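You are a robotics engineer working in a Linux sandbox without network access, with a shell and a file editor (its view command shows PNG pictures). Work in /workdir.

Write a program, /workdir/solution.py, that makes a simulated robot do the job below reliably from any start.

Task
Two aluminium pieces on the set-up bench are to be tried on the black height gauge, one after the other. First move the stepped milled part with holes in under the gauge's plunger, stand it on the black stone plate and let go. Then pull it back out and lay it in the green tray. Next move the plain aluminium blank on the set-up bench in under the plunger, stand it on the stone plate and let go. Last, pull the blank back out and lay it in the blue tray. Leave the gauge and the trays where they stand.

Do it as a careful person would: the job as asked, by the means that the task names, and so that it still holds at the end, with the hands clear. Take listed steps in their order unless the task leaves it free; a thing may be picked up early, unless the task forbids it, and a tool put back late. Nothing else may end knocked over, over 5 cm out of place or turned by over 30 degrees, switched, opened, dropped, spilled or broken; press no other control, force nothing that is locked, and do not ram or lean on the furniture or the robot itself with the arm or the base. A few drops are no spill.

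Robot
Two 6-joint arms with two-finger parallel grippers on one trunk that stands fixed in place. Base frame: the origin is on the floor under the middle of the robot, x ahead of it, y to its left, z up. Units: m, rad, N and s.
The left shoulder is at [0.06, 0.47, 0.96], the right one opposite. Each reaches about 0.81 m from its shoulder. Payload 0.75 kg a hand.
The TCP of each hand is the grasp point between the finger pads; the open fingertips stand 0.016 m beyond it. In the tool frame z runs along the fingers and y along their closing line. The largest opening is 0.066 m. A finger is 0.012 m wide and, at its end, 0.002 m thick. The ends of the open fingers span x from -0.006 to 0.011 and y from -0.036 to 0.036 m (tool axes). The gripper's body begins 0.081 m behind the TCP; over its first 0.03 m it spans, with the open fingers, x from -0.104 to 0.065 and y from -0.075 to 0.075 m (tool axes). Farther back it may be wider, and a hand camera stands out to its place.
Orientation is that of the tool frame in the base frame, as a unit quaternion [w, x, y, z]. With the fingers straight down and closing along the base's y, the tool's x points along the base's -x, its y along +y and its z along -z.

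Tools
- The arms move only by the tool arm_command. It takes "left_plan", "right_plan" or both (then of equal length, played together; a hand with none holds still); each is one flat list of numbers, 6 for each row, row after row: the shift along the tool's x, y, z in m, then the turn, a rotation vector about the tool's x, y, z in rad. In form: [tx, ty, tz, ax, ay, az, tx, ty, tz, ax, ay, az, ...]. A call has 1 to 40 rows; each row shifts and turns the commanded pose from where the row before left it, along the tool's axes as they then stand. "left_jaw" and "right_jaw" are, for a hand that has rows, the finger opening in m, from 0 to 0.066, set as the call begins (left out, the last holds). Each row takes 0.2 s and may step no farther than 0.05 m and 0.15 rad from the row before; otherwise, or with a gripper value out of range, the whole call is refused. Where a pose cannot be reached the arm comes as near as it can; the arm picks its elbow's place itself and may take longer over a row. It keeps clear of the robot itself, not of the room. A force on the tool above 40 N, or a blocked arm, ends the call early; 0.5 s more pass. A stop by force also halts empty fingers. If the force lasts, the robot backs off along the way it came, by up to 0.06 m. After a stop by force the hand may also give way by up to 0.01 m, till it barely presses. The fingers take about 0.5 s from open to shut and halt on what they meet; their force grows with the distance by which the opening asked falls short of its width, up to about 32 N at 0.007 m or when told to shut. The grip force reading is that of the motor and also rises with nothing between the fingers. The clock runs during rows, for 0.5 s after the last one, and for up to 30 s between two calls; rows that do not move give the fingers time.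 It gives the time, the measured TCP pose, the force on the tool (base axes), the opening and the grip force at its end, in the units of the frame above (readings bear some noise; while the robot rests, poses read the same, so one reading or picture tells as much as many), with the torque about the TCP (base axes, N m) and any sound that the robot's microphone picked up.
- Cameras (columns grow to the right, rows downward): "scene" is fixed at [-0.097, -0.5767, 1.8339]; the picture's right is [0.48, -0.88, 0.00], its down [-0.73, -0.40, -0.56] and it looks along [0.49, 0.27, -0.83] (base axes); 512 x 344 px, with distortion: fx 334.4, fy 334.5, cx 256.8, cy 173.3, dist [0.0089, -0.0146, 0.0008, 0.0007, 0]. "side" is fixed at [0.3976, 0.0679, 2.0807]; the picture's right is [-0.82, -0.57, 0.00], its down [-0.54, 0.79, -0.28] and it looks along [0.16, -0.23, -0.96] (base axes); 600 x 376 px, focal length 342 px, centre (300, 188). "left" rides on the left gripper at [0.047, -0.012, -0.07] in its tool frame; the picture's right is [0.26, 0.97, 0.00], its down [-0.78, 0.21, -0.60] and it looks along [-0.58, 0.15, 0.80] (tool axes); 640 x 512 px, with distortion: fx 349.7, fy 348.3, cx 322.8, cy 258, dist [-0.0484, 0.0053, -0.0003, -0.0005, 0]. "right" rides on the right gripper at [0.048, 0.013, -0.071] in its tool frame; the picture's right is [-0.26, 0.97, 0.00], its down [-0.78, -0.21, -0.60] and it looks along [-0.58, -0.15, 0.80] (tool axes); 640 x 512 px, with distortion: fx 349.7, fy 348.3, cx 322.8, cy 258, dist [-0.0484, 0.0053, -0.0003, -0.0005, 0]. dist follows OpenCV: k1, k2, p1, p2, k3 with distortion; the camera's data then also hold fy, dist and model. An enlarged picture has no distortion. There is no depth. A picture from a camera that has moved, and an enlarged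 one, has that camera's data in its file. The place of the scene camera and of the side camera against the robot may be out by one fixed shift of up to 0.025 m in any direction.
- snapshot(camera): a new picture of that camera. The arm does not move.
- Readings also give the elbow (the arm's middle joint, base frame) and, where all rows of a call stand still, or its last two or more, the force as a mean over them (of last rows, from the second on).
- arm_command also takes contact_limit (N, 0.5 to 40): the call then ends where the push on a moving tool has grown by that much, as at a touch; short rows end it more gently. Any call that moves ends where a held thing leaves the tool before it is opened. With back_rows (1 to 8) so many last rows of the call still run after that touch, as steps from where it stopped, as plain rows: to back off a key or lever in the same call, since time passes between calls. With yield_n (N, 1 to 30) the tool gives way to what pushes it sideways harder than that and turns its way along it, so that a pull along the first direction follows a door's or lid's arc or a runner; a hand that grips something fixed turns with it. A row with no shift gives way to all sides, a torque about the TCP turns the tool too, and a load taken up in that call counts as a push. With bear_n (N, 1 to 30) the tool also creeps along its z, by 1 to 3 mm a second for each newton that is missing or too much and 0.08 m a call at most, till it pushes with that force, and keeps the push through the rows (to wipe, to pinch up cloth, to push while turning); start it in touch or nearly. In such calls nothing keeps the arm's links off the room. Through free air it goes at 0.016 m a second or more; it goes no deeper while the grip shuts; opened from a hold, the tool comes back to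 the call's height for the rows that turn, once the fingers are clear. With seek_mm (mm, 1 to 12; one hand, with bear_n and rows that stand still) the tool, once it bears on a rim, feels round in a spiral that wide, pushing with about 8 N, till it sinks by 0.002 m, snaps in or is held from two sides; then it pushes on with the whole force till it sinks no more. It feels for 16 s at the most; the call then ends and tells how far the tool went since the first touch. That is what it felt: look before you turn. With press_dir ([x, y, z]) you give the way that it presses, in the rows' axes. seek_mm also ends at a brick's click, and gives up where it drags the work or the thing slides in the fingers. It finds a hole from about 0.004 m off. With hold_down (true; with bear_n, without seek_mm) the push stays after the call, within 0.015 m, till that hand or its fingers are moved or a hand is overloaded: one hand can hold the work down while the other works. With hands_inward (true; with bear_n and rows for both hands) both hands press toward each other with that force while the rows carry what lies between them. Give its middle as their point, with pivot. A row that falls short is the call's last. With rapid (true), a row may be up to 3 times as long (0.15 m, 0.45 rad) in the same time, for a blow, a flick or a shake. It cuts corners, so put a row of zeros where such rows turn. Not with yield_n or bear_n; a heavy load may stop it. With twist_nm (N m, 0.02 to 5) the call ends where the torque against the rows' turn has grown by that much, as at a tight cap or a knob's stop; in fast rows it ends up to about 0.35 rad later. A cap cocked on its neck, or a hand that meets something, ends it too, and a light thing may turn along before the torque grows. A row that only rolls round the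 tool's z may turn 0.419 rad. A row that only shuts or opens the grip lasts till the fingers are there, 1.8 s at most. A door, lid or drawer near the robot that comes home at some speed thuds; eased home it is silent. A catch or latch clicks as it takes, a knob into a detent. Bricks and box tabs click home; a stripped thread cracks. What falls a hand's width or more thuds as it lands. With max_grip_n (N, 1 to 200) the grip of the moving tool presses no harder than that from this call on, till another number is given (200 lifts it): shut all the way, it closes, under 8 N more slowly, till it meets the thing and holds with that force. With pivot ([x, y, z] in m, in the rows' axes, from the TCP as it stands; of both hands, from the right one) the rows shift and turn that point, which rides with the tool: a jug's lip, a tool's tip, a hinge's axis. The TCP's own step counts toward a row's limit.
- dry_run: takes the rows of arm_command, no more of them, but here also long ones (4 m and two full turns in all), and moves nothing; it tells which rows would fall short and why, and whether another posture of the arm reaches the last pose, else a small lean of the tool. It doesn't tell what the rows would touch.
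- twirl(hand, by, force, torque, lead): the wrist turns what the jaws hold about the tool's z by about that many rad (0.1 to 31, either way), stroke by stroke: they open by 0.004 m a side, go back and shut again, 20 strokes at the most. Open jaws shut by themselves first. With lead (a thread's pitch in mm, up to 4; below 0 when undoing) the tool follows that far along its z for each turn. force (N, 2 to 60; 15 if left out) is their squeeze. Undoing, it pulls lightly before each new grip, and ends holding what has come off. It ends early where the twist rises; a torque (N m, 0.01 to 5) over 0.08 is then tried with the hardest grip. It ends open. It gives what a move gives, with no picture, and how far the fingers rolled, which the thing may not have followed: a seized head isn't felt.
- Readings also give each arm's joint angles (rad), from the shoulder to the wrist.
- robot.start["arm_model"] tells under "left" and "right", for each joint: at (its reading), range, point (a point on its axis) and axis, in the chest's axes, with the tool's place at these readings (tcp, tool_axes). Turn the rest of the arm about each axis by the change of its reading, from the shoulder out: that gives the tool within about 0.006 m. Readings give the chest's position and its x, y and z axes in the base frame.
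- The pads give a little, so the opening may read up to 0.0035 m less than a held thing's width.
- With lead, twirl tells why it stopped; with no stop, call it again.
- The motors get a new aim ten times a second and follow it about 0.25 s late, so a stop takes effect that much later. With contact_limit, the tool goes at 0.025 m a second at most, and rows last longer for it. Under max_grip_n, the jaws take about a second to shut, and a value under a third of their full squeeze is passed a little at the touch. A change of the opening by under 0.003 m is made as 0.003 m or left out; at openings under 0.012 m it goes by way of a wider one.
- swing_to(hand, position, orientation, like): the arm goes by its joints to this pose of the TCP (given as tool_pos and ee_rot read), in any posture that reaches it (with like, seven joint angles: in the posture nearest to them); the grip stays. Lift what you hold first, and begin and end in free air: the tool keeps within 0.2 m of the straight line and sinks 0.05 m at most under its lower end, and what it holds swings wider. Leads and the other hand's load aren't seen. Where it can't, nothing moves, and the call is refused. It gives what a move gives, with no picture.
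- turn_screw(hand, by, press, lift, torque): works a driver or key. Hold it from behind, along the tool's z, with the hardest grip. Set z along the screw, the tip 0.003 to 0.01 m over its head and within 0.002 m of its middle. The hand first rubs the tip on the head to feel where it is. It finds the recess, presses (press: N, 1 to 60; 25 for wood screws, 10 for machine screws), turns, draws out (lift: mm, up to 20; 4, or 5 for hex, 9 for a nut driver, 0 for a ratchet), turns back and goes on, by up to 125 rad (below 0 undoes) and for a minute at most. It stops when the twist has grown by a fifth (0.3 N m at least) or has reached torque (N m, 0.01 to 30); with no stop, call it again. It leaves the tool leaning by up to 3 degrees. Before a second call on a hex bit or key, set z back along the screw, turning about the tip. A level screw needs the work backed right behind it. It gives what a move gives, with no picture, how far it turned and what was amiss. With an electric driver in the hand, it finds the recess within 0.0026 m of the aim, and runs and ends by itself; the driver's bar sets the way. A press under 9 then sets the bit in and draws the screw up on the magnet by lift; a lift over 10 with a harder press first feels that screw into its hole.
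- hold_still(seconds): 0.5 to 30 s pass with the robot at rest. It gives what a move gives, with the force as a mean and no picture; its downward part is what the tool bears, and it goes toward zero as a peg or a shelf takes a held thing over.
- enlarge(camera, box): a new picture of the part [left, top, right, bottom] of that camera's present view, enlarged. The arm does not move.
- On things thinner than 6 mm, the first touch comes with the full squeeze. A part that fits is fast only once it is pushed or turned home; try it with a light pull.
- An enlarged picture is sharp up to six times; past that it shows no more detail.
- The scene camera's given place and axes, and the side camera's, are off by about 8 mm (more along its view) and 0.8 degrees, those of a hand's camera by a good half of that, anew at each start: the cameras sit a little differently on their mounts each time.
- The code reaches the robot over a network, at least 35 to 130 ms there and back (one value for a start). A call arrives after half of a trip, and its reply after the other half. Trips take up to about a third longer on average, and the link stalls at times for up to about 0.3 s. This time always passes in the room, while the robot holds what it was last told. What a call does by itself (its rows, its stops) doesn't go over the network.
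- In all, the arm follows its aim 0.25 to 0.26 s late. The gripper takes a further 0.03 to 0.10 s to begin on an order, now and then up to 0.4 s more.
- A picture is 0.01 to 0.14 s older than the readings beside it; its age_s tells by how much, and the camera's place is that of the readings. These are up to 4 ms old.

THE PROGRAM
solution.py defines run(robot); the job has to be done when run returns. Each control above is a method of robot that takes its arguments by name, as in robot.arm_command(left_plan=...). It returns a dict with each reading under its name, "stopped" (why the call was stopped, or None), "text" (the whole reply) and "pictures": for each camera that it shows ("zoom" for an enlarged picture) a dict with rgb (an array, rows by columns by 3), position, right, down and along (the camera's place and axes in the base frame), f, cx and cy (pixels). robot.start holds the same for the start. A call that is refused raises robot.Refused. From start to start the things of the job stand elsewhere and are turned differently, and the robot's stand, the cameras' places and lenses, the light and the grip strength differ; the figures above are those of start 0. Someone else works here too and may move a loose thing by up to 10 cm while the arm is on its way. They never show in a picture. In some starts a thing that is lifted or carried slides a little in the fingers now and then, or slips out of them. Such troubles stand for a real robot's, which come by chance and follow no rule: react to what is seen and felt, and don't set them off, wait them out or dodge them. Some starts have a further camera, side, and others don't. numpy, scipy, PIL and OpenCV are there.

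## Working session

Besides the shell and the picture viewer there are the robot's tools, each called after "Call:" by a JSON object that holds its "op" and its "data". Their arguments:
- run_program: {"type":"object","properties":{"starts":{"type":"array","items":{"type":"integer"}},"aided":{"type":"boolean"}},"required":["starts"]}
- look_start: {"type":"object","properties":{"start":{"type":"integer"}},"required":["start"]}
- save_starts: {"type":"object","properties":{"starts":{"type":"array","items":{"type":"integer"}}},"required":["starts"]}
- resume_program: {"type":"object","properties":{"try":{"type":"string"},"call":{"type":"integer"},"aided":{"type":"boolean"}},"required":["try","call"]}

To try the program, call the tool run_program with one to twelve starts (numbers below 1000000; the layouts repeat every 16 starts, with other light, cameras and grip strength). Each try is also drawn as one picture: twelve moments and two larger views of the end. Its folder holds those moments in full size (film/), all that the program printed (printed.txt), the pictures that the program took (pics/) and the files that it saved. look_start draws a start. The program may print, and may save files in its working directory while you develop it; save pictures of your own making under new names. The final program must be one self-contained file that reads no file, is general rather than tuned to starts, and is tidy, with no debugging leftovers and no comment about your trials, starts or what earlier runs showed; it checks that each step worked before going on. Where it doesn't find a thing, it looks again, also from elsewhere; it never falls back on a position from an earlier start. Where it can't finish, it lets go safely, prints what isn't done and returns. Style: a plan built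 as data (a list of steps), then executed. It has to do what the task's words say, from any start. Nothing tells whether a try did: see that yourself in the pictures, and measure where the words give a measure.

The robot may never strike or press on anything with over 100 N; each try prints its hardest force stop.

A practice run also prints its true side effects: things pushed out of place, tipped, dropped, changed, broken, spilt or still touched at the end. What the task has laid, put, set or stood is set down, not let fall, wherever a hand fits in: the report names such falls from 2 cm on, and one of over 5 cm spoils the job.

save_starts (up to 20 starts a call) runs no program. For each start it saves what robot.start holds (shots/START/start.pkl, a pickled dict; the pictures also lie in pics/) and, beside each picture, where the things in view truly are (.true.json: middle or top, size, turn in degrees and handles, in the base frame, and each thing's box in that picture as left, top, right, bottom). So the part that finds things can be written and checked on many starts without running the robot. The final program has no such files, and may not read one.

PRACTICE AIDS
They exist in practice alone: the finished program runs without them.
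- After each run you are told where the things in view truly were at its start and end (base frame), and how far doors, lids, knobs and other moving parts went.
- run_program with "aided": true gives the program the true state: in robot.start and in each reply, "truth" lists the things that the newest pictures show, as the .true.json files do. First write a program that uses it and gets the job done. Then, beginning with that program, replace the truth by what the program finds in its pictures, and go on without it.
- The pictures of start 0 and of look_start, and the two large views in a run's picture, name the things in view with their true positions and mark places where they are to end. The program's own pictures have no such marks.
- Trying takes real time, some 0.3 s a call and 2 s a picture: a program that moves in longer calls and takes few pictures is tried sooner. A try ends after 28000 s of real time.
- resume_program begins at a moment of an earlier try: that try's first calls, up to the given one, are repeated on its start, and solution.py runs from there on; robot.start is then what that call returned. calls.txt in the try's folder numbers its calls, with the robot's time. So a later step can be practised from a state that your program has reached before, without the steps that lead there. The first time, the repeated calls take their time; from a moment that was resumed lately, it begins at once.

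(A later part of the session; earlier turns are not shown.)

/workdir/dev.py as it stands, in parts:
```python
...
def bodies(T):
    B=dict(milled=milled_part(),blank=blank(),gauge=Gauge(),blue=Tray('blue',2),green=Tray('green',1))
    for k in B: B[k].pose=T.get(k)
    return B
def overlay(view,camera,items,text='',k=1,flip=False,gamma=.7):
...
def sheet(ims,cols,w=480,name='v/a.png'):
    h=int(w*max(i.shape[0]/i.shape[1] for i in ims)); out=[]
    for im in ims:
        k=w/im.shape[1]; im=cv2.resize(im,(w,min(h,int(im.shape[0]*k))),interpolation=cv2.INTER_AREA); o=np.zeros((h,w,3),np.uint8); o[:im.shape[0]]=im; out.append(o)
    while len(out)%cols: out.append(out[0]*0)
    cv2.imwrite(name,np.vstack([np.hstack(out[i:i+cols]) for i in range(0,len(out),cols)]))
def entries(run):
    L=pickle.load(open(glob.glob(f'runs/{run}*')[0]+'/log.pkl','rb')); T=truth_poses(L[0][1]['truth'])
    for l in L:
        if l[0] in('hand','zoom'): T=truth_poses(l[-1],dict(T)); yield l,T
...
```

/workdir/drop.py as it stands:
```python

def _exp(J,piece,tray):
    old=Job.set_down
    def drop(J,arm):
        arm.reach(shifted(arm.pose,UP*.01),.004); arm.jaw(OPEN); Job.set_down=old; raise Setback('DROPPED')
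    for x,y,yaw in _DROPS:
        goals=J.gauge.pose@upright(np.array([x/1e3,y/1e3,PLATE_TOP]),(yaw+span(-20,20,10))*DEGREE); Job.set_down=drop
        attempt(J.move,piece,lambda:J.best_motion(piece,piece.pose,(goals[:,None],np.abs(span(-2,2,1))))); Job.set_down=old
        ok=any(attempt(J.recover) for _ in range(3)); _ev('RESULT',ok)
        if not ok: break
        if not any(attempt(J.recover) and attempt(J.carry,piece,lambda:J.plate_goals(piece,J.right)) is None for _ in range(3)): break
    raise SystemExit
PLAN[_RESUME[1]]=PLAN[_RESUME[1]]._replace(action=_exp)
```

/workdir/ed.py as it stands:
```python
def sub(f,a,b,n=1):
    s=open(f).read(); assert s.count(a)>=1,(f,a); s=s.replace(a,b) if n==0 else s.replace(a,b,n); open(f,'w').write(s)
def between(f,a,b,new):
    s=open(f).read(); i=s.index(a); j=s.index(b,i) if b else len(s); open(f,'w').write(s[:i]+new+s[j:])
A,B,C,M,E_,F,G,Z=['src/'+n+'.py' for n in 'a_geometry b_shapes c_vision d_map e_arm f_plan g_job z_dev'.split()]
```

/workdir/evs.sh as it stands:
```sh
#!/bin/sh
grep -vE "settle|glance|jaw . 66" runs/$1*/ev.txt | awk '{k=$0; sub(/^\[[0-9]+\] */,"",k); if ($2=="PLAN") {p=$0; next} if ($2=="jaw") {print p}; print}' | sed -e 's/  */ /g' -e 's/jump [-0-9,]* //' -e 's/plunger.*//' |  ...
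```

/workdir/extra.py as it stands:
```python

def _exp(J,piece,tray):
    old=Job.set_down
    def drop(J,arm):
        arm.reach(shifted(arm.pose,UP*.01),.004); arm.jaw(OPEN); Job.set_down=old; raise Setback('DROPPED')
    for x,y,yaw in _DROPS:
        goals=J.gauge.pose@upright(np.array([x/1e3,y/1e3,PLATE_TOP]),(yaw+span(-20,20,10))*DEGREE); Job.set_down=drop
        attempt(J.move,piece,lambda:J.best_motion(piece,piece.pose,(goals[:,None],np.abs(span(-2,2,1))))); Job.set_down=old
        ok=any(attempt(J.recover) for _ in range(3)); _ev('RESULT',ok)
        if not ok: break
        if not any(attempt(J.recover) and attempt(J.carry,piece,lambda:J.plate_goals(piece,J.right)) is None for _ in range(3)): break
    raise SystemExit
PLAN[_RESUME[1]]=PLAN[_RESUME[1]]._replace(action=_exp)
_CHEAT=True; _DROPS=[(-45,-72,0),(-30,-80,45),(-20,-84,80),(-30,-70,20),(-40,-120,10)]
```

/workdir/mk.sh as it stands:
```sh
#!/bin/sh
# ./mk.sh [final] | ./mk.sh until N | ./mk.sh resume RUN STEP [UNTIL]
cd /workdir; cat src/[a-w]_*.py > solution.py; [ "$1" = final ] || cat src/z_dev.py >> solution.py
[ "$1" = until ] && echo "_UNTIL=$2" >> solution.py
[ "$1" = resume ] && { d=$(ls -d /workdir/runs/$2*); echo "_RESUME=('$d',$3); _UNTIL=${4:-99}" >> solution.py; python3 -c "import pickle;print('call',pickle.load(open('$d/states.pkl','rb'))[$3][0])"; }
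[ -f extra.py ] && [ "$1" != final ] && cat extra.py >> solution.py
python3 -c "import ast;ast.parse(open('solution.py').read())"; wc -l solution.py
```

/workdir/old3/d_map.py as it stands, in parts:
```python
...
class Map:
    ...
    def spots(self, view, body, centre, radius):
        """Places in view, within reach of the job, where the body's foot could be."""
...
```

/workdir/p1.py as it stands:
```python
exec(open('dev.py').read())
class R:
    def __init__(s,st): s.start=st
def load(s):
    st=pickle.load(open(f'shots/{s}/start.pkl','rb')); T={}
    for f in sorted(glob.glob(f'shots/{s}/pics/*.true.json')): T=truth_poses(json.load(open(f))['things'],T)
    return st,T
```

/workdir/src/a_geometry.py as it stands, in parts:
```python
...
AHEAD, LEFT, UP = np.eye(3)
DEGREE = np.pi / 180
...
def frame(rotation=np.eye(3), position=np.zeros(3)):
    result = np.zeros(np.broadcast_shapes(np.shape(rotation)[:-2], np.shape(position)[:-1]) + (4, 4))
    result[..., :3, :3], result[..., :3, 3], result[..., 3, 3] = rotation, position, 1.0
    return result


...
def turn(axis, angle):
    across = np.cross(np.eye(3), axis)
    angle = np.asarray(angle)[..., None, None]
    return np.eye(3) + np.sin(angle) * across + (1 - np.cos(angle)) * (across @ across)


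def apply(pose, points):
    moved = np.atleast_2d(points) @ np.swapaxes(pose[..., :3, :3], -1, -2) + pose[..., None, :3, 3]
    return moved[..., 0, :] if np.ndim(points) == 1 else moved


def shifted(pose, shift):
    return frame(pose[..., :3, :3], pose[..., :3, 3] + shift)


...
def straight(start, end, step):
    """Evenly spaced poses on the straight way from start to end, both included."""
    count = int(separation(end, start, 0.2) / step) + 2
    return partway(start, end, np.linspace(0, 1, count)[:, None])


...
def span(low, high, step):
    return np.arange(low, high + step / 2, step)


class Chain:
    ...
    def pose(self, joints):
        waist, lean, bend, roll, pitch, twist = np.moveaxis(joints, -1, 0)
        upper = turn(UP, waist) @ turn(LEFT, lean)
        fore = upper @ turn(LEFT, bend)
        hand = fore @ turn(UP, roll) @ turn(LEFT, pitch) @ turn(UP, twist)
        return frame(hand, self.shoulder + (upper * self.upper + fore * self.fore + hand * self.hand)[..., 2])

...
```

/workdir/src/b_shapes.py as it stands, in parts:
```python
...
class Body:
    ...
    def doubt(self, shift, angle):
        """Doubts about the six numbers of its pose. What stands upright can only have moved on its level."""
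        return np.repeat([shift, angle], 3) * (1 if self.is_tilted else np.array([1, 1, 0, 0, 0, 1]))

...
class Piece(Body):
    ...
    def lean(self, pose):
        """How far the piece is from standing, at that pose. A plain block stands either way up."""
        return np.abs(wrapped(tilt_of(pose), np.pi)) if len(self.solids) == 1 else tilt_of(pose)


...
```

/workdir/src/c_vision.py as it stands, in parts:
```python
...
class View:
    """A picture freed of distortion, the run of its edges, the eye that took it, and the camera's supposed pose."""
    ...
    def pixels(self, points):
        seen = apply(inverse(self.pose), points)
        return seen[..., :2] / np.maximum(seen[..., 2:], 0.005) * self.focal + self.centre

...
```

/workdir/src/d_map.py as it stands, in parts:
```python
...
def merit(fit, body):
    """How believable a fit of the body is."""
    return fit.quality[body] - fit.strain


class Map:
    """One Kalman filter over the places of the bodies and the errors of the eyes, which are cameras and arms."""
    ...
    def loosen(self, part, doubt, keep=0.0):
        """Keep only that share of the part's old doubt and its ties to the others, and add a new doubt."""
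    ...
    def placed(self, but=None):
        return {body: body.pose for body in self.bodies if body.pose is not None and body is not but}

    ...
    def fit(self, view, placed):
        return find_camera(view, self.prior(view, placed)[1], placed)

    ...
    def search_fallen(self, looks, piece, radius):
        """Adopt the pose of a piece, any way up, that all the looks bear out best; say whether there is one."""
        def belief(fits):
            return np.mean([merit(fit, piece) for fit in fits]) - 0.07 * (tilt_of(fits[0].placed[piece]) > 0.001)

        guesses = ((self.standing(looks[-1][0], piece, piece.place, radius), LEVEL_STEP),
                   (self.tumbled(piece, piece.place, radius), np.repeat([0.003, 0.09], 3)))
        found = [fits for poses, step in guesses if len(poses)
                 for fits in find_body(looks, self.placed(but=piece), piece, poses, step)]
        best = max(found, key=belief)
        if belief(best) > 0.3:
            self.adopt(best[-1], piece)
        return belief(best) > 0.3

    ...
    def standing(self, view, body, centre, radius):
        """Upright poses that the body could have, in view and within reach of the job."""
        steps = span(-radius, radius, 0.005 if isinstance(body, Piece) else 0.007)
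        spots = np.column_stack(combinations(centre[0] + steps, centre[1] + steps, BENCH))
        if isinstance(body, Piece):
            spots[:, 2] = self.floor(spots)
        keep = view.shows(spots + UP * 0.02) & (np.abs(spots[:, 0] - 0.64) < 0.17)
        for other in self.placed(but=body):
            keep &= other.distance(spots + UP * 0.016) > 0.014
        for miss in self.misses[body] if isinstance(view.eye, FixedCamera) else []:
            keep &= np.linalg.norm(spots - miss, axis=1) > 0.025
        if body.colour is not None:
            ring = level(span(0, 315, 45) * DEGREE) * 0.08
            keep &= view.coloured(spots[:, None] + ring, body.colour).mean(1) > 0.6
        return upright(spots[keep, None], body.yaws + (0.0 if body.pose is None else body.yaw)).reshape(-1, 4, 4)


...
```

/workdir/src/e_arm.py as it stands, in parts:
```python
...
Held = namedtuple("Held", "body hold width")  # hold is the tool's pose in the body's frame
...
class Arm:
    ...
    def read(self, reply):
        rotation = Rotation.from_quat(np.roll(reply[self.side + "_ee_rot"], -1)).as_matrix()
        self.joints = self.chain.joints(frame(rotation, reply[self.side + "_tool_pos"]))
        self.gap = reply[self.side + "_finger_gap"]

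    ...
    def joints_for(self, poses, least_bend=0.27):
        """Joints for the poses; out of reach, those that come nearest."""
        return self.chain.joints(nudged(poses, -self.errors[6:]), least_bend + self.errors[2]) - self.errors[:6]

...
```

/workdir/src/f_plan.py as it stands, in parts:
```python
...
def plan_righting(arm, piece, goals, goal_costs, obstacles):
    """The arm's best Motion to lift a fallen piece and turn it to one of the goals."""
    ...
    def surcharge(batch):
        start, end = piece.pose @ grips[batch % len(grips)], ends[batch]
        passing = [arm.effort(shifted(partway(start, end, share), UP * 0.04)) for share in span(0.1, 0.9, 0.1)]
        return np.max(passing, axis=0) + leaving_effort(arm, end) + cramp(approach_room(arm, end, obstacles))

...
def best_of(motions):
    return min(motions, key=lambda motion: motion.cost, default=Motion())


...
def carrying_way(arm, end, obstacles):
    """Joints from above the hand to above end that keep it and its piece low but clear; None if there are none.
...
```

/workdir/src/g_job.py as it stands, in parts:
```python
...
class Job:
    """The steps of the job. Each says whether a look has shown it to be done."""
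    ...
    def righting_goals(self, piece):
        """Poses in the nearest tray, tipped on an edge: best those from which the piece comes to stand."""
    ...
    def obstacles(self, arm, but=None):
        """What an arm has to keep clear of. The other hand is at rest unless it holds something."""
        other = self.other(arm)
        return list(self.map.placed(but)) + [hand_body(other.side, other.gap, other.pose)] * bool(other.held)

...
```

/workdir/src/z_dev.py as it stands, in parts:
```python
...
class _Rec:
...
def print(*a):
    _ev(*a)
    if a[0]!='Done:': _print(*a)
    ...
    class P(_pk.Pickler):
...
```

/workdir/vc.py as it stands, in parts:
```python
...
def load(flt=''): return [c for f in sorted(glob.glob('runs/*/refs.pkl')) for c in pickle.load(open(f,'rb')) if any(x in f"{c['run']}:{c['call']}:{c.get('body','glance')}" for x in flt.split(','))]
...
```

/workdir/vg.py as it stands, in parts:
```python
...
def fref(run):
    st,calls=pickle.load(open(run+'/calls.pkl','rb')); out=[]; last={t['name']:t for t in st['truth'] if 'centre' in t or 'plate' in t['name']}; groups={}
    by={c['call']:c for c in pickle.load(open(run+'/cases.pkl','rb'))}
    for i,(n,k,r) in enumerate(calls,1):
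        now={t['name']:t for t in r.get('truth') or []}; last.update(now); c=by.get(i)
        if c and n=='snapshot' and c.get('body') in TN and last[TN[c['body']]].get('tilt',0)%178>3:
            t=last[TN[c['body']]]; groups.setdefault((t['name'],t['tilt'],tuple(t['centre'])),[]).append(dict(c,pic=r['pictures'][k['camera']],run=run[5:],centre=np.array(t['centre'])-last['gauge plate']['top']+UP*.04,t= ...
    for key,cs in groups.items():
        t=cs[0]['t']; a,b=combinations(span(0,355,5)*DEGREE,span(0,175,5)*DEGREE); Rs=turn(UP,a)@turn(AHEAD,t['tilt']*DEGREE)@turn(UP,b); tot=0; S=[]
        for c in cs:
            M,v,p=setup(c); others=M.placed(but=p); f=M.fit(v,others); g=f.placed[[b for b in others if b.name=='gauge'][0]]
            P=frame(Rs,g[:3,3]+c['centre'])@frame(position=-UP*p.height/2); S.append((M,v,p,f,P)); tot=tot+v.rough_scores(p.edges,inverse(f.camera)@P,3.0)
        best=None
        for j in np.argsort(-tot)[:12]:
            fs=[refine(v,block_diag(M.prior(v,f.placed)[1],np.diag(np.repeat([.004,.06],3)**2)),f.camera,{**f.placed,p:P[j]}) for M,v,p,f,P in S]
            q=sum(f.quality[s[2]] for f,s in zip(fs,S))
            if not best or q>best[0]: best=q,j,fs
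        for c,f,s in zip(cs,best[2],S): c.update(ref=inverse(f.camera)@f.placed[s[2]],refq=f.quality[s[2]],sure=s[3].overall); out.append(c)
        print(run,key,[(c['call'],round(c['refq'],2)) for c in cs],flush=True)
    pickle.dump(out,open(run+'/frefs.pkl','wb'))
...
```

```bash
cd /workdir && ./evs.sh 032
```

```text
[41] see r milled q0.72 est -41,-34;84 true -39,-33;83 z0.890 tilt0 
[44] see r milled q0.61 est -41,-34;84 true -39,-33;83 z0.890 tilt0 
[41] PLAN milled Cr c3 d45/45 h0 b0 ga(-44,-72;0)
[51] jaw r 27 32.5
[60] Setback: DROPPED
[69] see l gauge q0.77 
[71] see l gauge q0.80 
[78] FALLEN True 5 est -48,-90;-2 TILT66 true -49,-91;-2 z0.850 tilt67
[80] see r milled q0.62 est -48,-90;-2 TILT66 true -49,-91;-2 z0.850 tilt67 
[85] see r milled q0.65 est -49,-91;-2 TILT66 true -49,-91;-2 z0.850 tilt67 
[80] PLAN milled Cr c2 d50/50 h-90 b7 bl(40,-0;90) w55 to tilt 0
[91] jaw r 54 33.6
[116] FALLEN True 5 est 60,-228;-90 true 60,-227;-90 z0.854 tilt0
[116] RESULT True
[118] see r milled q0.74 est 60,-228;90 true 60,-227;-90 z0.854 tilt0 
[122] see r milled q0.68 est 60,-228;90 true 60,-227;-90 z0.854 tilt0 
[118] PLAN milled Cr c1 d40/40 h-8 b0 ga(-44,-34;90)
[130] jaw r 27 32.8
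[118] PLAN milled Cr c1 d40/40 h-8 b0 ga(-44,-34;90)
[140] jaw r 65 0.1
[144] see r milled q0.66 est -39,-32;-88 true -38,-31;-88 z0.890 tilt0 
[146] see r milled q0.67 est -39,-32;-88 true -38,-31;-88 z0.890 tilt0 
[150] see r milled q0.55 est -40,-32;-89 true -38,-31;-88 z0.890 tilt0 
[146] PLAN milled Cr c1 d45/50 h0 b0 ga(-30,-80;45)
[157] jaw r 27 33.4
[167] Setback: DROPPED
[182] FALLEN True 5 est -17,-138;47 TILT14 true -20,-139;48 z0.854 tilt14
[184] see r milled q0.72 est -18,-138;46 TILT13 true -20,-139;48 z0.854 tilt14 
[187] see r milled q0.78 est -20,-139;46 TILT13 true -20,-139;48 z0.854 tilt14 
[184] PLAN milled Cr c1 d80/80 h0 b5 bl(-40,45;60) w28 to tilt 0
[194] jaw r 28 32.6
[184] PLAN milled Cr c1 d80/80 h0 b5 bl(-40,45;60) w28 to tilt 0
[201] jaw r 65 0.1
[215] FALLEN True 5 est -16,-184;61 true -15,-184;60 z0.854 tilt0
[215] RESULT True
[217] see r milled q0.69 est -15,-184;61 true -15,-184;60 z0.854 tilt0 
[220] see r milled q0.67 est -16,-184;61 true -15,-184;60 z0.854 tilt0 
[217] PLAN milled Cr c0 d45/45 h0 b0 ga(-44,-34;67)
[223] jaw r 27 32.5
[235] see r milled q0.73 est -43,-31;68 true -40,-30;67 z0.890 tilt0 
[237] see r milled q0.74 est -42,-31;68 true -40,-30;67 z0.890 tilt0 
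[240] see r milled q0.56 est -42,-31;68 true -40,-30;67 z0.890 tilt0 
[237] PLAN milled Cr c0 d45/45 h0 b0 ga(-20,-84;80)
[244] jaw r 27 32.7
[252] Setback: DROPPED
[267] FALLEN True 5 est -25,-134;-90 TILT16 true -26,-133;-90 z0.854 tilt17
[269] see r milled q0.77 est -25,-134;-89 TILT17 true -26,-133;-90 z0.854 tilt17 
[273] see r milled q0.80 est -26,-134;-89 TILT18 true -26,-133;-90 z0.854 tilt17 
[269] PLAN milled Cr c0 d90/90 h0 b0 bl(-40,-45;90) w28 to tilt 0
[278] jaw r 28 32.3
[269] PLAN milled Cr c0 d90/90 h0 b0 bl(-40,-45;90) w28 to tilt 0
[287] jaw r 65 0.1
[301] FALLEN True 5 est -16,-275;90 true -15,-273;-90 z0.854 tilt0
[301] RESULT True
[303] see r milled q0.72 est -16,-274;90 true -15,-273;-90 z0.854 tilt0 
[306] see r milled q0.72 est -16,-274;89 true -15,-273;-90 z0.854 tilt0 
[303] PLAN milled Cr c0 d45/45 h0 b0 ga(-44,-34;-90)
[309] jaw r 27 33.3
[325] see r milled q0.69 est -45,-36;-88 true -44,-35;-88 z0.890 tilt0 
[327] see r milled q0.67 est -45,-36;-88 true -44,-35;-88 z0.890 tilt0 
[330] see r milled q0.69 est -45,-36;-89 true -44,-35;-88 z0.890 tilt0 
[327] PLAN milled Cr c2 d45/45 h0 b0 ga(-30,-70;20)
[336] jaw r 27 32.7
[345] Setback: DROPPED
[360] FALLEN True 5 est -27,-95;0 TILT44 true -27,-96;0 z0.850 tilt46
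[362] see r milled q0.57 est -27,-95;0 TILT43 true -27,-96;0 z0.850 tilt46 
[366] see r milled q0.66 est -28,-96;-0 TILT42 true -27,-96;0 z0.850 tilt46 
[362] PLAN milled Cr c1 d80/80 h90 b5 bl(-40,0;60) w55 to tilt 0
[372] jaw r 54 32.9
[397] FALLEN True 5 est -17,-229;61 true -16,-227;61 z0.854 tilt0
[397] RESULT True
[399] see r milled q0.70 est -17,-229;61 true -16,-227;61 z0.854 tilt0 
[403] see r milled q0.59 est -18,-229;61 true -16,-227;61 z0.854 tilt0 
[399] PLAN milled Cr c0 d45/45 h0 b0 ga(-44,-34;68)
[407] jaw r 27 33.1
[422] see r milled q0.71 est -43,-32;68 true -41,-32;67 z0.890 tilt0 
[424] see r milled q0.73 est -43,-32;68 true -41,-32;67 z0.890 tilt0 
[428] see r milled q0.51 est -43,-32;68 true -41,-32;67 z0.890 tilt0 
[424] PLAN milled Cr c1 d45/45 h0 b0 bl(-61,110;10)
[436] jaw r 27 32.2
[446] Setback: DROPPED
[461] FALLEN True 5 est -39,-176;6 TILT111 true -39,-175;6 z0.842 tilt112
[463] see r milled q0.80 est -39,-177;6 TILT111 true -39,-175;6 z0.842 tilt112 
[467] see r milled q0.65 est -40,-177;6 TILT110 true -39,-175;6 z0.842 tilt112 
[463] PLAN milled Cr c3 d20/35 h-90 b5 bl(-42,4;30) w55 to tilt 15
[472] jaw r 54 33.1
[497] FALLEN True 5 est -21,-232;28 true -19,-230;29 z0.854 tilt0
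[497] RESULT True
[499] see r milled q0.70 est -21,-233;27 true -19,-230;29 z0.854 tilt0 
[503] see r milled q0.64 est -21,-233;28 true -19,-230;29 z0.854 tilt0 
[499] PLAN milled Cr c1 d57/52 h0 b0 ga(-52,-42;30)
[510] jaw r 27 32.9
[523] see r milled q0.72 est -49,-40;32 true -47,-41;31 z0.890 tilt0 
```

```bash
cd /workdir && cat > vk.py <<'EOF'
# vk.py [filter] [drop-cameras] : multi-view search for fallen pieces, offline
exec(open('dev.py').read())
import multiprocessing as mp
KEY={'gauge':'gauge','milled part':'milled','blank':'blank','blue tray':'blue','green tray':'green'}
def cases(flt=''): return [dict(c,run=f.split('/')[1][:3]) for f in sorted(glob.glob('runs/*/falls.pkl')) for c in pickle.load(open(f,'rb')) if c['t'] and any(x in f"{f} {c['call']}c {c['name']}" for x in flt.split(','))]
def setup(c,skip=''):
    B=bodies({KEY[n]:p for n,p in c['placed'].items()}); M=Map([B[KEY[n]] for n in c['placed']]); looks=[]
    for d,name,pr,cam in c['looks']:
        v=View.__new__(View); v.__dict__.update(d,screens={},eye=None,name=name)
        if name not in skip: looks.append((v,pr,cam))
    return M,looks,B[KEY[c['name']]]
def err(c,p,P): return np.linalg.norm(apply(P,UP*p.height/2)-c['centre'])*1e3,p.lean(P)/DEGREE-p.lean(frame(turn(AHEAD,c['t']['tilt']*DEGREE)))/DEGREE
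def test(c):
    M,looks,p=setup(c,SKIP); got=[]; M.adopt=lambda f,b:got.append(f); t=time.time(); G=[]
    global find_body
    fb=find_body; find_body=lambda *a:(G.append(fb(*a)),G[-1])[1]
    M.search_fallen(looks,p,.1); find_body=fb; al=[f for g in G for f in g]
    def good(P): e=err(c,p,P); return e[0]<7 and abs(e[1])<7
    bel=lambda fs:np.mean([merit(f,p) for f in fs]); R=[fs for fs in al if good(fs[-1].placed[p])]; W=[fs for fs in al if err(c,p,fs[-1].placed[p])[0]>12 or abs(err(c,p,fs[-1].placed[p])[1])>15]
    txt=lambda L:'-' if not L else '%.2f(%s)'%(max(map(bel,L)),' '.join('%.0f'%(100*merit(f,p)) for f in max(L,key=bel)))
    return f"{c['run']}/{c['call']} {c['name'][0]} t{c['t']['tilt']} {'OK' if got and good(got[0].placed[p]) else 'BAD'} e%.0f,%.0f"%(err(c,p,got[0].placed[p]) if got else (99,99))+f' right {txt(R)} wrong {txt(W)} {time.time()-t:.0f}s'
if __name__=='__main__':
    SKIP=sys.argv[2] if len(sys.argv)>2 else ''
    with mp.Pool(2) as P:
        for r in P.imap(test,cases(*sys.argv[1:2])): print(r,flush=True)
EOF
timeout 570 python3 vk.py
```

```text
032/78 m t67 OK e1,-1 right 0.62(57 74 56 59 63) wrong 0.39(57 63 1 40 36) 20s
032/116 m t0 OK e2,0 right 0.71(76 77 64 67 70) wrong 0.38(36 39 29 41 42) 21s
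032/182 m t14 OK e2,-1 right 0.65(68 78 53 60 65) wrong 0.47(41 68 40 43 42) 20s
032/215 m t0 OK e1,0 right 0.69(69 80 64 63 70) wrong 0.37(22 78 33 25 29) 21s
032/267 m t17 OK e3,-1 right 0.71(71 70 64 71 78) wrong 0.42(38 41 33 50 49) 19s
032/301 m t0 OK e2,0 right 0.70(72 75 59 73 70) wrong 0.49(51 40 24 66 66) 21s
032/360 m t46 OK e3,6 right 0.63(69 70 50 61 67) wrong 0.37(35 49 15 44 41) 20s
032/397 m t0 OK e2,0 right 0.69(68 83 65 63 67) wrong 0.39(21 76 33 37 29) 23s
032/461 m t112 OK e2,-1 right 0.71(73 72 64 67 79) wrong 0.47(51 35 49 54 46) 21s
032/497 m t0 OK e3,0 right 0.69(69 74 62 69 70) wrong 0.43(34 57 33 37 52) 23s
```

```bash
cd /workdir && (cat drop.py; echo "_DROPS=[(-45,-70,0),(-80,-20,80),(-30,-78,50),(-40,-112,10),(-82,-40,0)]") > extra.py; ./mk.sh resume 028_start50 7; timeout 500 python3 vk.py 032 side,left | cut -c1-120
```

```text
call 181
1916 solution.py
032/78 m t67 OK e1,-1 right 0.59(55 61 61) wrong 0.45(36 53 46) 15s
032/116 m t0 OK e2,0 right 0.71(75 67 70) wrong 0.39(17 51 50) 15s
032/182 m t14 OK e2,-1 right 0.65(69 60 66) wrong 0.39(35 43 38) 14s
032/215 m t0 OK e1,0 right 0.67(70 63 67) wrong 0.45(20 57 57) 15s
032/267 m t17 OK e3,-1 right 0.73(71 72 78) wrong 0.42(22 52 52) 14s
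032/301 m t0 OK e2,0 right 0.72(73 72 71) wrong 0.62(53 63 70) 15s
032/360 m t46 BAD e27,28 right - wrong 0.51(43 55 55) 14s
032/397 m t0 OK e2,0 right 0.67(70 64 67) wrong 0.38(1 57 57) 15s
032/461 m t112 OK e2,-1 right 0.73(72 67 79) wrong 0.53(49 60 50) 15s
032/497 m t0 OK e3,0 right 0.69(69 69 70) wrong 0.41(34 37 52) 15s
```

Call:
{"op": "resume_program", "data": {"try": "028_start50", "call": 181, "aided": true}}

```text
start 50: the program ran to its end; ended at 1589 s after 429 calls; force stops 0; side effects: blank tipped; blank on the floor; blank was dropped, not set down; picture: runs/033_start50/film.png
truly, at the start (base frame, m): milled part middle [0.61, -0.268, 0.873], turned -180.0 degrees; gauge plate top [0.62, 0.007, 0.89], turned -90.0 degrees; green parts tray top [0.591, 0.435, 0.854], turned 91.0 degrees; aluminium blank middle [0.592, -0.424, 0.87], turned 75.0 degrees; blue blank tray top [0.64, -0.218, 0.854], turned -90.0 degrees; start button middle [-0.025, -0.648, 1.105], slid to -0.0 (shut 0.0, open 0.004); gauge plunger middle [0.62, 0.007, 1.081], slid to -0.0 (shut 0.0, open 0.07); height gauge middle [0.62, 0.042, 0.995], turned -90.0 degrees; emergency stop button middle [-0.095, -0.628, 1.02], slid to 0.0 (shut 0.0, open 0.008)
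truly, at the end (base frame, m): milled part middle [0.598, 0.434, 0.873], turned -149.0 degrees; gauge plate top [0.62, 0.007, 0.89], turned -90.0 degrees; green parts tray top [0.591, 0.435, 0.854], turned 91.0 degrees; aluminium blank middle [0.261, 0.095, 0.025], turned 125.0 degrees; blue blank tray top [0.633, -0.212, 0.854], turned -81.0 degrees; pot cover plate middle [0.66, -1.009, 0.914], turned -180.0 degrees; machine vise right jaw middle [0.618, -1.16, 1.065], slid to 0.0 (shut 0.0, open 0.006); machine vise left jaw middle [0.682, -1.16, 1.065], slid to 0.0 (shut 0.0, open 0.006); green parts tray middle [0.591, 0.435, 0.861], turned 91.0 degrees; aluminium chip middle [0.518, -1.199, 0.897], turned -108.0 degrees; aluminium chip middle [0.514, -1.237, 0.897], turned -134.0 degrees; aluminium chip middle [0.503, -1.247, 0.897], turned -110.0 degrees; bench vise lever middle [0.834, -0.539, 0.911], turned to 35.0 degrees (shut -35.0, open 35.0); aluminium chip middle [0.513, -1.27, 0.897], turned -168.0 degrees; aluminium chip middle [0.513, -1.282, 0.897], turned -107.0 degrees
truly, parts that move: start button slides from 0 (shut) to 4 (open) mm: -0 at the start, -0 to -0 on the way, -0 at the end; gauge plunger slides from 0 (shut) to 70 (open) mm: -0 at the start, -0 to 26.3 on the way, -0 at the end; emergency stop button slides from 0 (shut) to 8 (open) mm: 0 at the start, 0 to 0 on the way, 0 at the end; bench vise right jaw slides from 0 (shut) to 6 (open) mm: 0 at the start, 0 to 0 on the way, 0 at the end; bench vise lever turns from -35 (shut) to 35 (open) degrees: 35 at the start, 35 to 35 on the way, 35 at the end; bench vise left jaw slides from 0 (shut) to 6 (open) mm: 0 at the start, 0 to 0 on the way, 0 at the end; gauge data button slides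 from 0 (shut) to 2 (open) mm: -0 at the start, -0 to -0 on the way, -0 at the end; machine vise left jaw slides from 0 (shut) to 6 (open) mm: 0 at the start, 0 to 0 on the way, 0 at the end
Setback: DROPPED
Setback: there is no free way for the blank
Setback: there is no free way for the blank
Setback: the right arm was held up: stopped in row 8 (right hand): the held thing left the tool; the commanded pose is now the measured one
Setback: DROPPED
Setback: the blank is not to be found
Setback: the blank is not where it seemed to be
Setback: the blank is not to be found
Setback: the blank has fallen over
```

```bash
cd /workdir && ./evs.sh 033 | grep -vE "see . .* q0\.[6-9].*tilt0|jaw r 6" | awk '!s[$0]++'
```

```text
[183] PLAN blank Cr c0 d35/35 h0 b0 ga(-45,-70;0)
[189] jaw r 50 25.9
[199] Setback: DROPPED
[213] FALLEN True 5 est -44,-96;1 TILT55 true -44,-96;1 z0.850 tilt54
[215] see r blank q0.84 est -43,-96;1 TILT55 true -44,-96;1 z0.850 tilt54 
[219] see r blank q0.95 est -43,-96;1 TILT55 true -44,-96;1 z0.850 tilt54 
[215] PLAN blank Cr c10 d70/70 h-0 b5 bl(-40,-45;60) w50 to tilt 0
[226] jaw r 51 25.7
[226] Setback: there is no free way for the blank
[243] FALLEN True 5 est -57,-95;1 TILT55 true -57,-94;5 z0.850 tilt54
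[245] see r blank q0.79 est -57,-94;1 TILT55 true -57,-94;5 z0.850 tilt54 
[249] see r blank q0.93 est -57,-95;1 TILT55 true -57,-94;5 z0.850 tilt54 
[245] PLAN blank Cr c9 d80/72 h0 b0 bl(-35,-44;-75) w50 to tilt 15
[255] jaw r 51 26.2
[255] Setback: there is no free way for the blank
[272] FALLEN True 5 est -73,-93;3 TILT123 true -74,-92;9 z0.850 tilt56
[274] see r blank q0.78 est -73,-93;3 TILT123 true -74,-92;9 z0.850 tilt56 
[277] see r blank q0.89 est -73,-93;3 TILT123 true -74,-92;9 z0.850 tilt56 
[274] PLAN blank Cr c10 d-90/75 h0 b5 bl(-44,-48;30) w50 to tilt 165
[282] jaw r 51 26.3
[306] FALLEN True 5 est -26,-276;28 true -27,-274;28 z0.854 tilt0
[306] RESULT True
[308] PLAN blank Cr c1 d50/50 h0 b0 ga(-52,-42;38)
[314] jaw r 50 26.6
[315] STOP stopped in row 8 (right hand): the held thing left the tool; the commanded pose is now the measured one {} [1.621]
[316] Setback: the right arm was held up: stopped in row 8 (right hand): the held thing left the tool; the commanded pose is now the measure
[331] FALLEN True 5 est -25,-279;29 true -27,-276;29 z0.854 tilt0
[333] PLAN blank Cr c1 d50/50 h0 b0 ga(-52,-42;38)
[339] jaw r 50 26.2
[358] PLAN blank Cr c1 d40/40 h0 b0 ga(-80,-20;80)
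[366] jaw r 50 25.4
[378] Setback: DROPPED
[391] FALLEN False 5 est -80,-19;80 true -359,88;35 z0.000 tilt90
[429] Setback: the blank is not to be found
[439] FALLEN False 5 est -80,-19;80 true -359,88;35 z0.000 tilt90
[477] found blank q0.51 hand est 47,-932;-40 true -359,88;35 z0.000 tilt90
[477] RESULT True
[479] see r blank FAIL est 47,-932;-40 true -359,88;35 z0.000 tilt90 
[481] see r blank FAIL est 47,-932;-40 true -359,88;35 z0.000 tilt90 
[487] FALLEN False 3 est 47,-932;-40 true -359,88;35 z0.000 tilt90
[506] found blank q0.51 hand est 47,-931;-39 true -359,88;35 z0.000 tilt90
[508] see r blank FAIL est 47,-931;-39 true -359,88;35 z0.000 tilt90 
[510] see r blank FAIL est 47,-931;-39 true -359,88;35 z0.000 tilt90 
[528] found blank q0.52 hand est 47,-931;-40 true -359,88;35 z0.000 tilt90
[530] see r blank FAIL est 47,-931;-40 true -359,88;35 z0.000 tilt90 
[532] see r blank FAIL est 47,-931;-40 true -359,88;35 z0.000 tilt90 
[532] Setback: the blank is not where it seemed to be
[534] see r blank FAIL est 47,-931;-40 true -359,88;35 z0.000 tilt90 
[536] see r blank FAIL est 47,-931;-40 true -359,88;35 z0.000 tilt90 
[542] FALLEN False 3 est 47,-931;-40 true -359,88;35 z0.000 tilt90
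[561] found blank q0.50 hand est 46,-930;-40 true -359,88;35 z0.000 tilt90
[563] see r blank FAIL est 46,-930;-40 true -359,88;35 z0.000 tilt90 
[565] see r blank FAIL est 46,-930;-40 true -359,88;35 z0.000 tilt90 
[598] Setback: the blank is not to be found
[602] see r blank FAIL est 46,-930;-40 true -359,88;35 z0.000 tilt90 
[604] see r blank FAIL est 46,-930;-40 true -359,88;35 z0.000 tilt90 
[610] FALLEN True 3 est 2,-876;-25 TILT81 true -359,88;35 z0.000 tilt90
[610] Setback: the blank has fallen over
```

```bash
cd /workdir && python3 - <<'EOF'
import pickle,numpy as np
st=pickle.load(open('shots/0/start.pkl','rb')); print(np.round(st['arm_model']['right']['range'],2).tolist(), np.round(st['arm_model']['right']['at'],2))
EOF
cat > t11.py <<'EOF'
exec(open('p1.py').read())
st,T=load(2); J=Job(R(st))
for b in J.map.bodies: b.pose=T[b.name.split()[0]]; J.map.loosen(b,b.doubt(.1,.5))
p=J.things['blank']; J.things['milled part'].pose=shifted(T['green'],UP*.004)
for x in(-.044,-.057):
    p.pose=frame(turn(AHEAD,55*DEGREE),J.gauge.place+[x,-.096,.0325])@frame(position=-p.middle)
    goals=J.righting_goals(p); m=best_of(plan_righting(a,p,*goals,J.obstacles(a,p)) for a in J.arms); a=m.arm
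    a.joints=a.joints_for(p.pose@m.hold); a.held=Held(p,m.hold,m.width); w=carrying_way(a,m.way[-1],J.obstacles(a,p)); a.held=None; print(m.cost,w is None)
    np.set_printoptions(precision=2); line=straight(p.pose@m.hold,m.way[-1],.04)
    for h in(.02,.06): print(a.joints_for(shifted(line,UP*h))[::3])
EOF
python3 t11.py
```

```text
[[-3.05, 3.05], [-1.82, 1.22], [0.0, 0.0], [0.03, 3.11], [-3.05, 3.05], [-1.83, 2.2], [-3.05, 3.05]] [-1.18 -0.25  0.    1.6  -0.    1.82 -1.18]
10.133334392481279 False
[[ 0.43  0.84  1.21  1.25  0.62 -0.29]
 [ 0.34  0.86  1.05  0.79  0.9  -0.38]
 [ 0.3   0.87  0.91  0.46  1.1  -0.62]]
[[ 0.43  0.78  1.17  1.13  0.66 -0.14]
 [ 0.34  0.82  0.98  0.74  0.97 -0.29]
 [ 0.3   0.85  0.82  0.44  1.2  -0.57]]
8.654869299583156 True
[[0.46 0.8  1.31 1.33 0.59 2.78]
 [0.38 0.85 1.13 0.99 0.81 2.53]
 [0.34 0.9  0.95 0.73 0.99 2.21]]
[[0.46 0.74 1.27 1.19 0.62 2.94]
 [0.38 0.8  1.08 0.92 0.87 2.64]
 [0.34 0.86 0.88 0.68 1.07 2.29]]
```

```bash
cd /workdir && python3 - <<'EOF'
from ed import *
sub(F,"UP * 0.04)) for share in span(0.1, 0.9, 0.1)]","UP * 0.07)) for share in span(0.0, 0.9, 0.1)]")
sub(M,"(np.abs(spots[:, 0] - 0.64) < 0.17)","(np.abs(spots[:, :2] - (0.64, -0.08)) < (0.17, 0.77)).all(1)")
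EOF
timeout 570 python3 vk.py 033 | cut -c1-120
```

```text
033/213 b t54 OK e1,1 right 0.85(83 87 88 85 82) wrong 0.54(54 77 39 48 53) 17s
033/243 b t54 OK e1,1 right 0.84(88 78 89 83 83) wrong 0.55(40 73 41 63 55) 17s
033/272 b t56 OK e2,1 right 0.83(89 85 86 78 76) wrong 0.56(44 76 49 54 56) 17s
033/306 b t0 OK e2,0 right 0.89(78 95 88 90 91) wrong 0.49(58 68 13 58 47) 17s
033/331 b t0 OK e3,0 right 0.86(70 95 88 89 88) wrong 0.46(54 24 32 83 35) 17s
033/391 b t90 BAD e99,99 right - wrong 0.35(30 11 54 56 27) 18s
033/439 b t90 BAD e99,99 right - wrong 0.36(33 11 54 56 25) 18s
033/487 b t90 BAD e99,99 right - wrong 0.32(13 44 40) 14s
033/542 b t90 BAD e99,99 right - wrong 0.31(1 52 40) 14s
033/610 b t90 BAD e1350,-9 right - wrong 0.41(28 47 50) 14s
```

```bash
cd /workdir && python3 - <<'EOF'
from ed import *
sub(M,"belief(best) > 0.3:","belief(best) > 0.45:")
sub(M,"return belief(best) > 0.3","return belief(best) > 0.45")
EOF
cat > t12.py <<'EOF'
src=open('vg.py').read(); exec(src[:src.rindex("if __name__")]); ims=[]
for run,cl in (('032',(428,240)),('028_start48',(182,)),('028_start55',(27,))):
    d=glob.glob(f'runs/{run}*')[0]; st,calls=pickle.load(open(d+'/calls.pkl','rb'))
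    cs=[c for c in pickle.load(open(d+'/cases.pkl','rb')) if c.get('body')=='milled part']
    for n in cl:
        c=min(cs,key=lambda c:abs(c['call']-n)); c['pic']=calls[c['call']-1][2]['pictures'][c['side']]; M,v,p=setup(c); f=M.fit(v,{p:p.pose,**M.placed(but=p)})
        im=overlay(v,f.camera,f.placed,'',k=5); v.pose=f.camera; px=v.pixels(apply(f.placed[p],p.points))*5; lo=np.maximum(px.min(0)-30,0).astype(int); hi=(px.max(0)+30).astype(int)
        im=im[lo[1]:hi[1],lo[0]:hi[0]][::-1,::-1].copy(); cv2.putText(im,f"{c['call']} {f.quality[p]:.2f}",(4,30),0,1,(0,255,255),2); ims.append(im)
sheet(ims,2,760)
EOF
python3 t12.py
```

```text
(no output)
```

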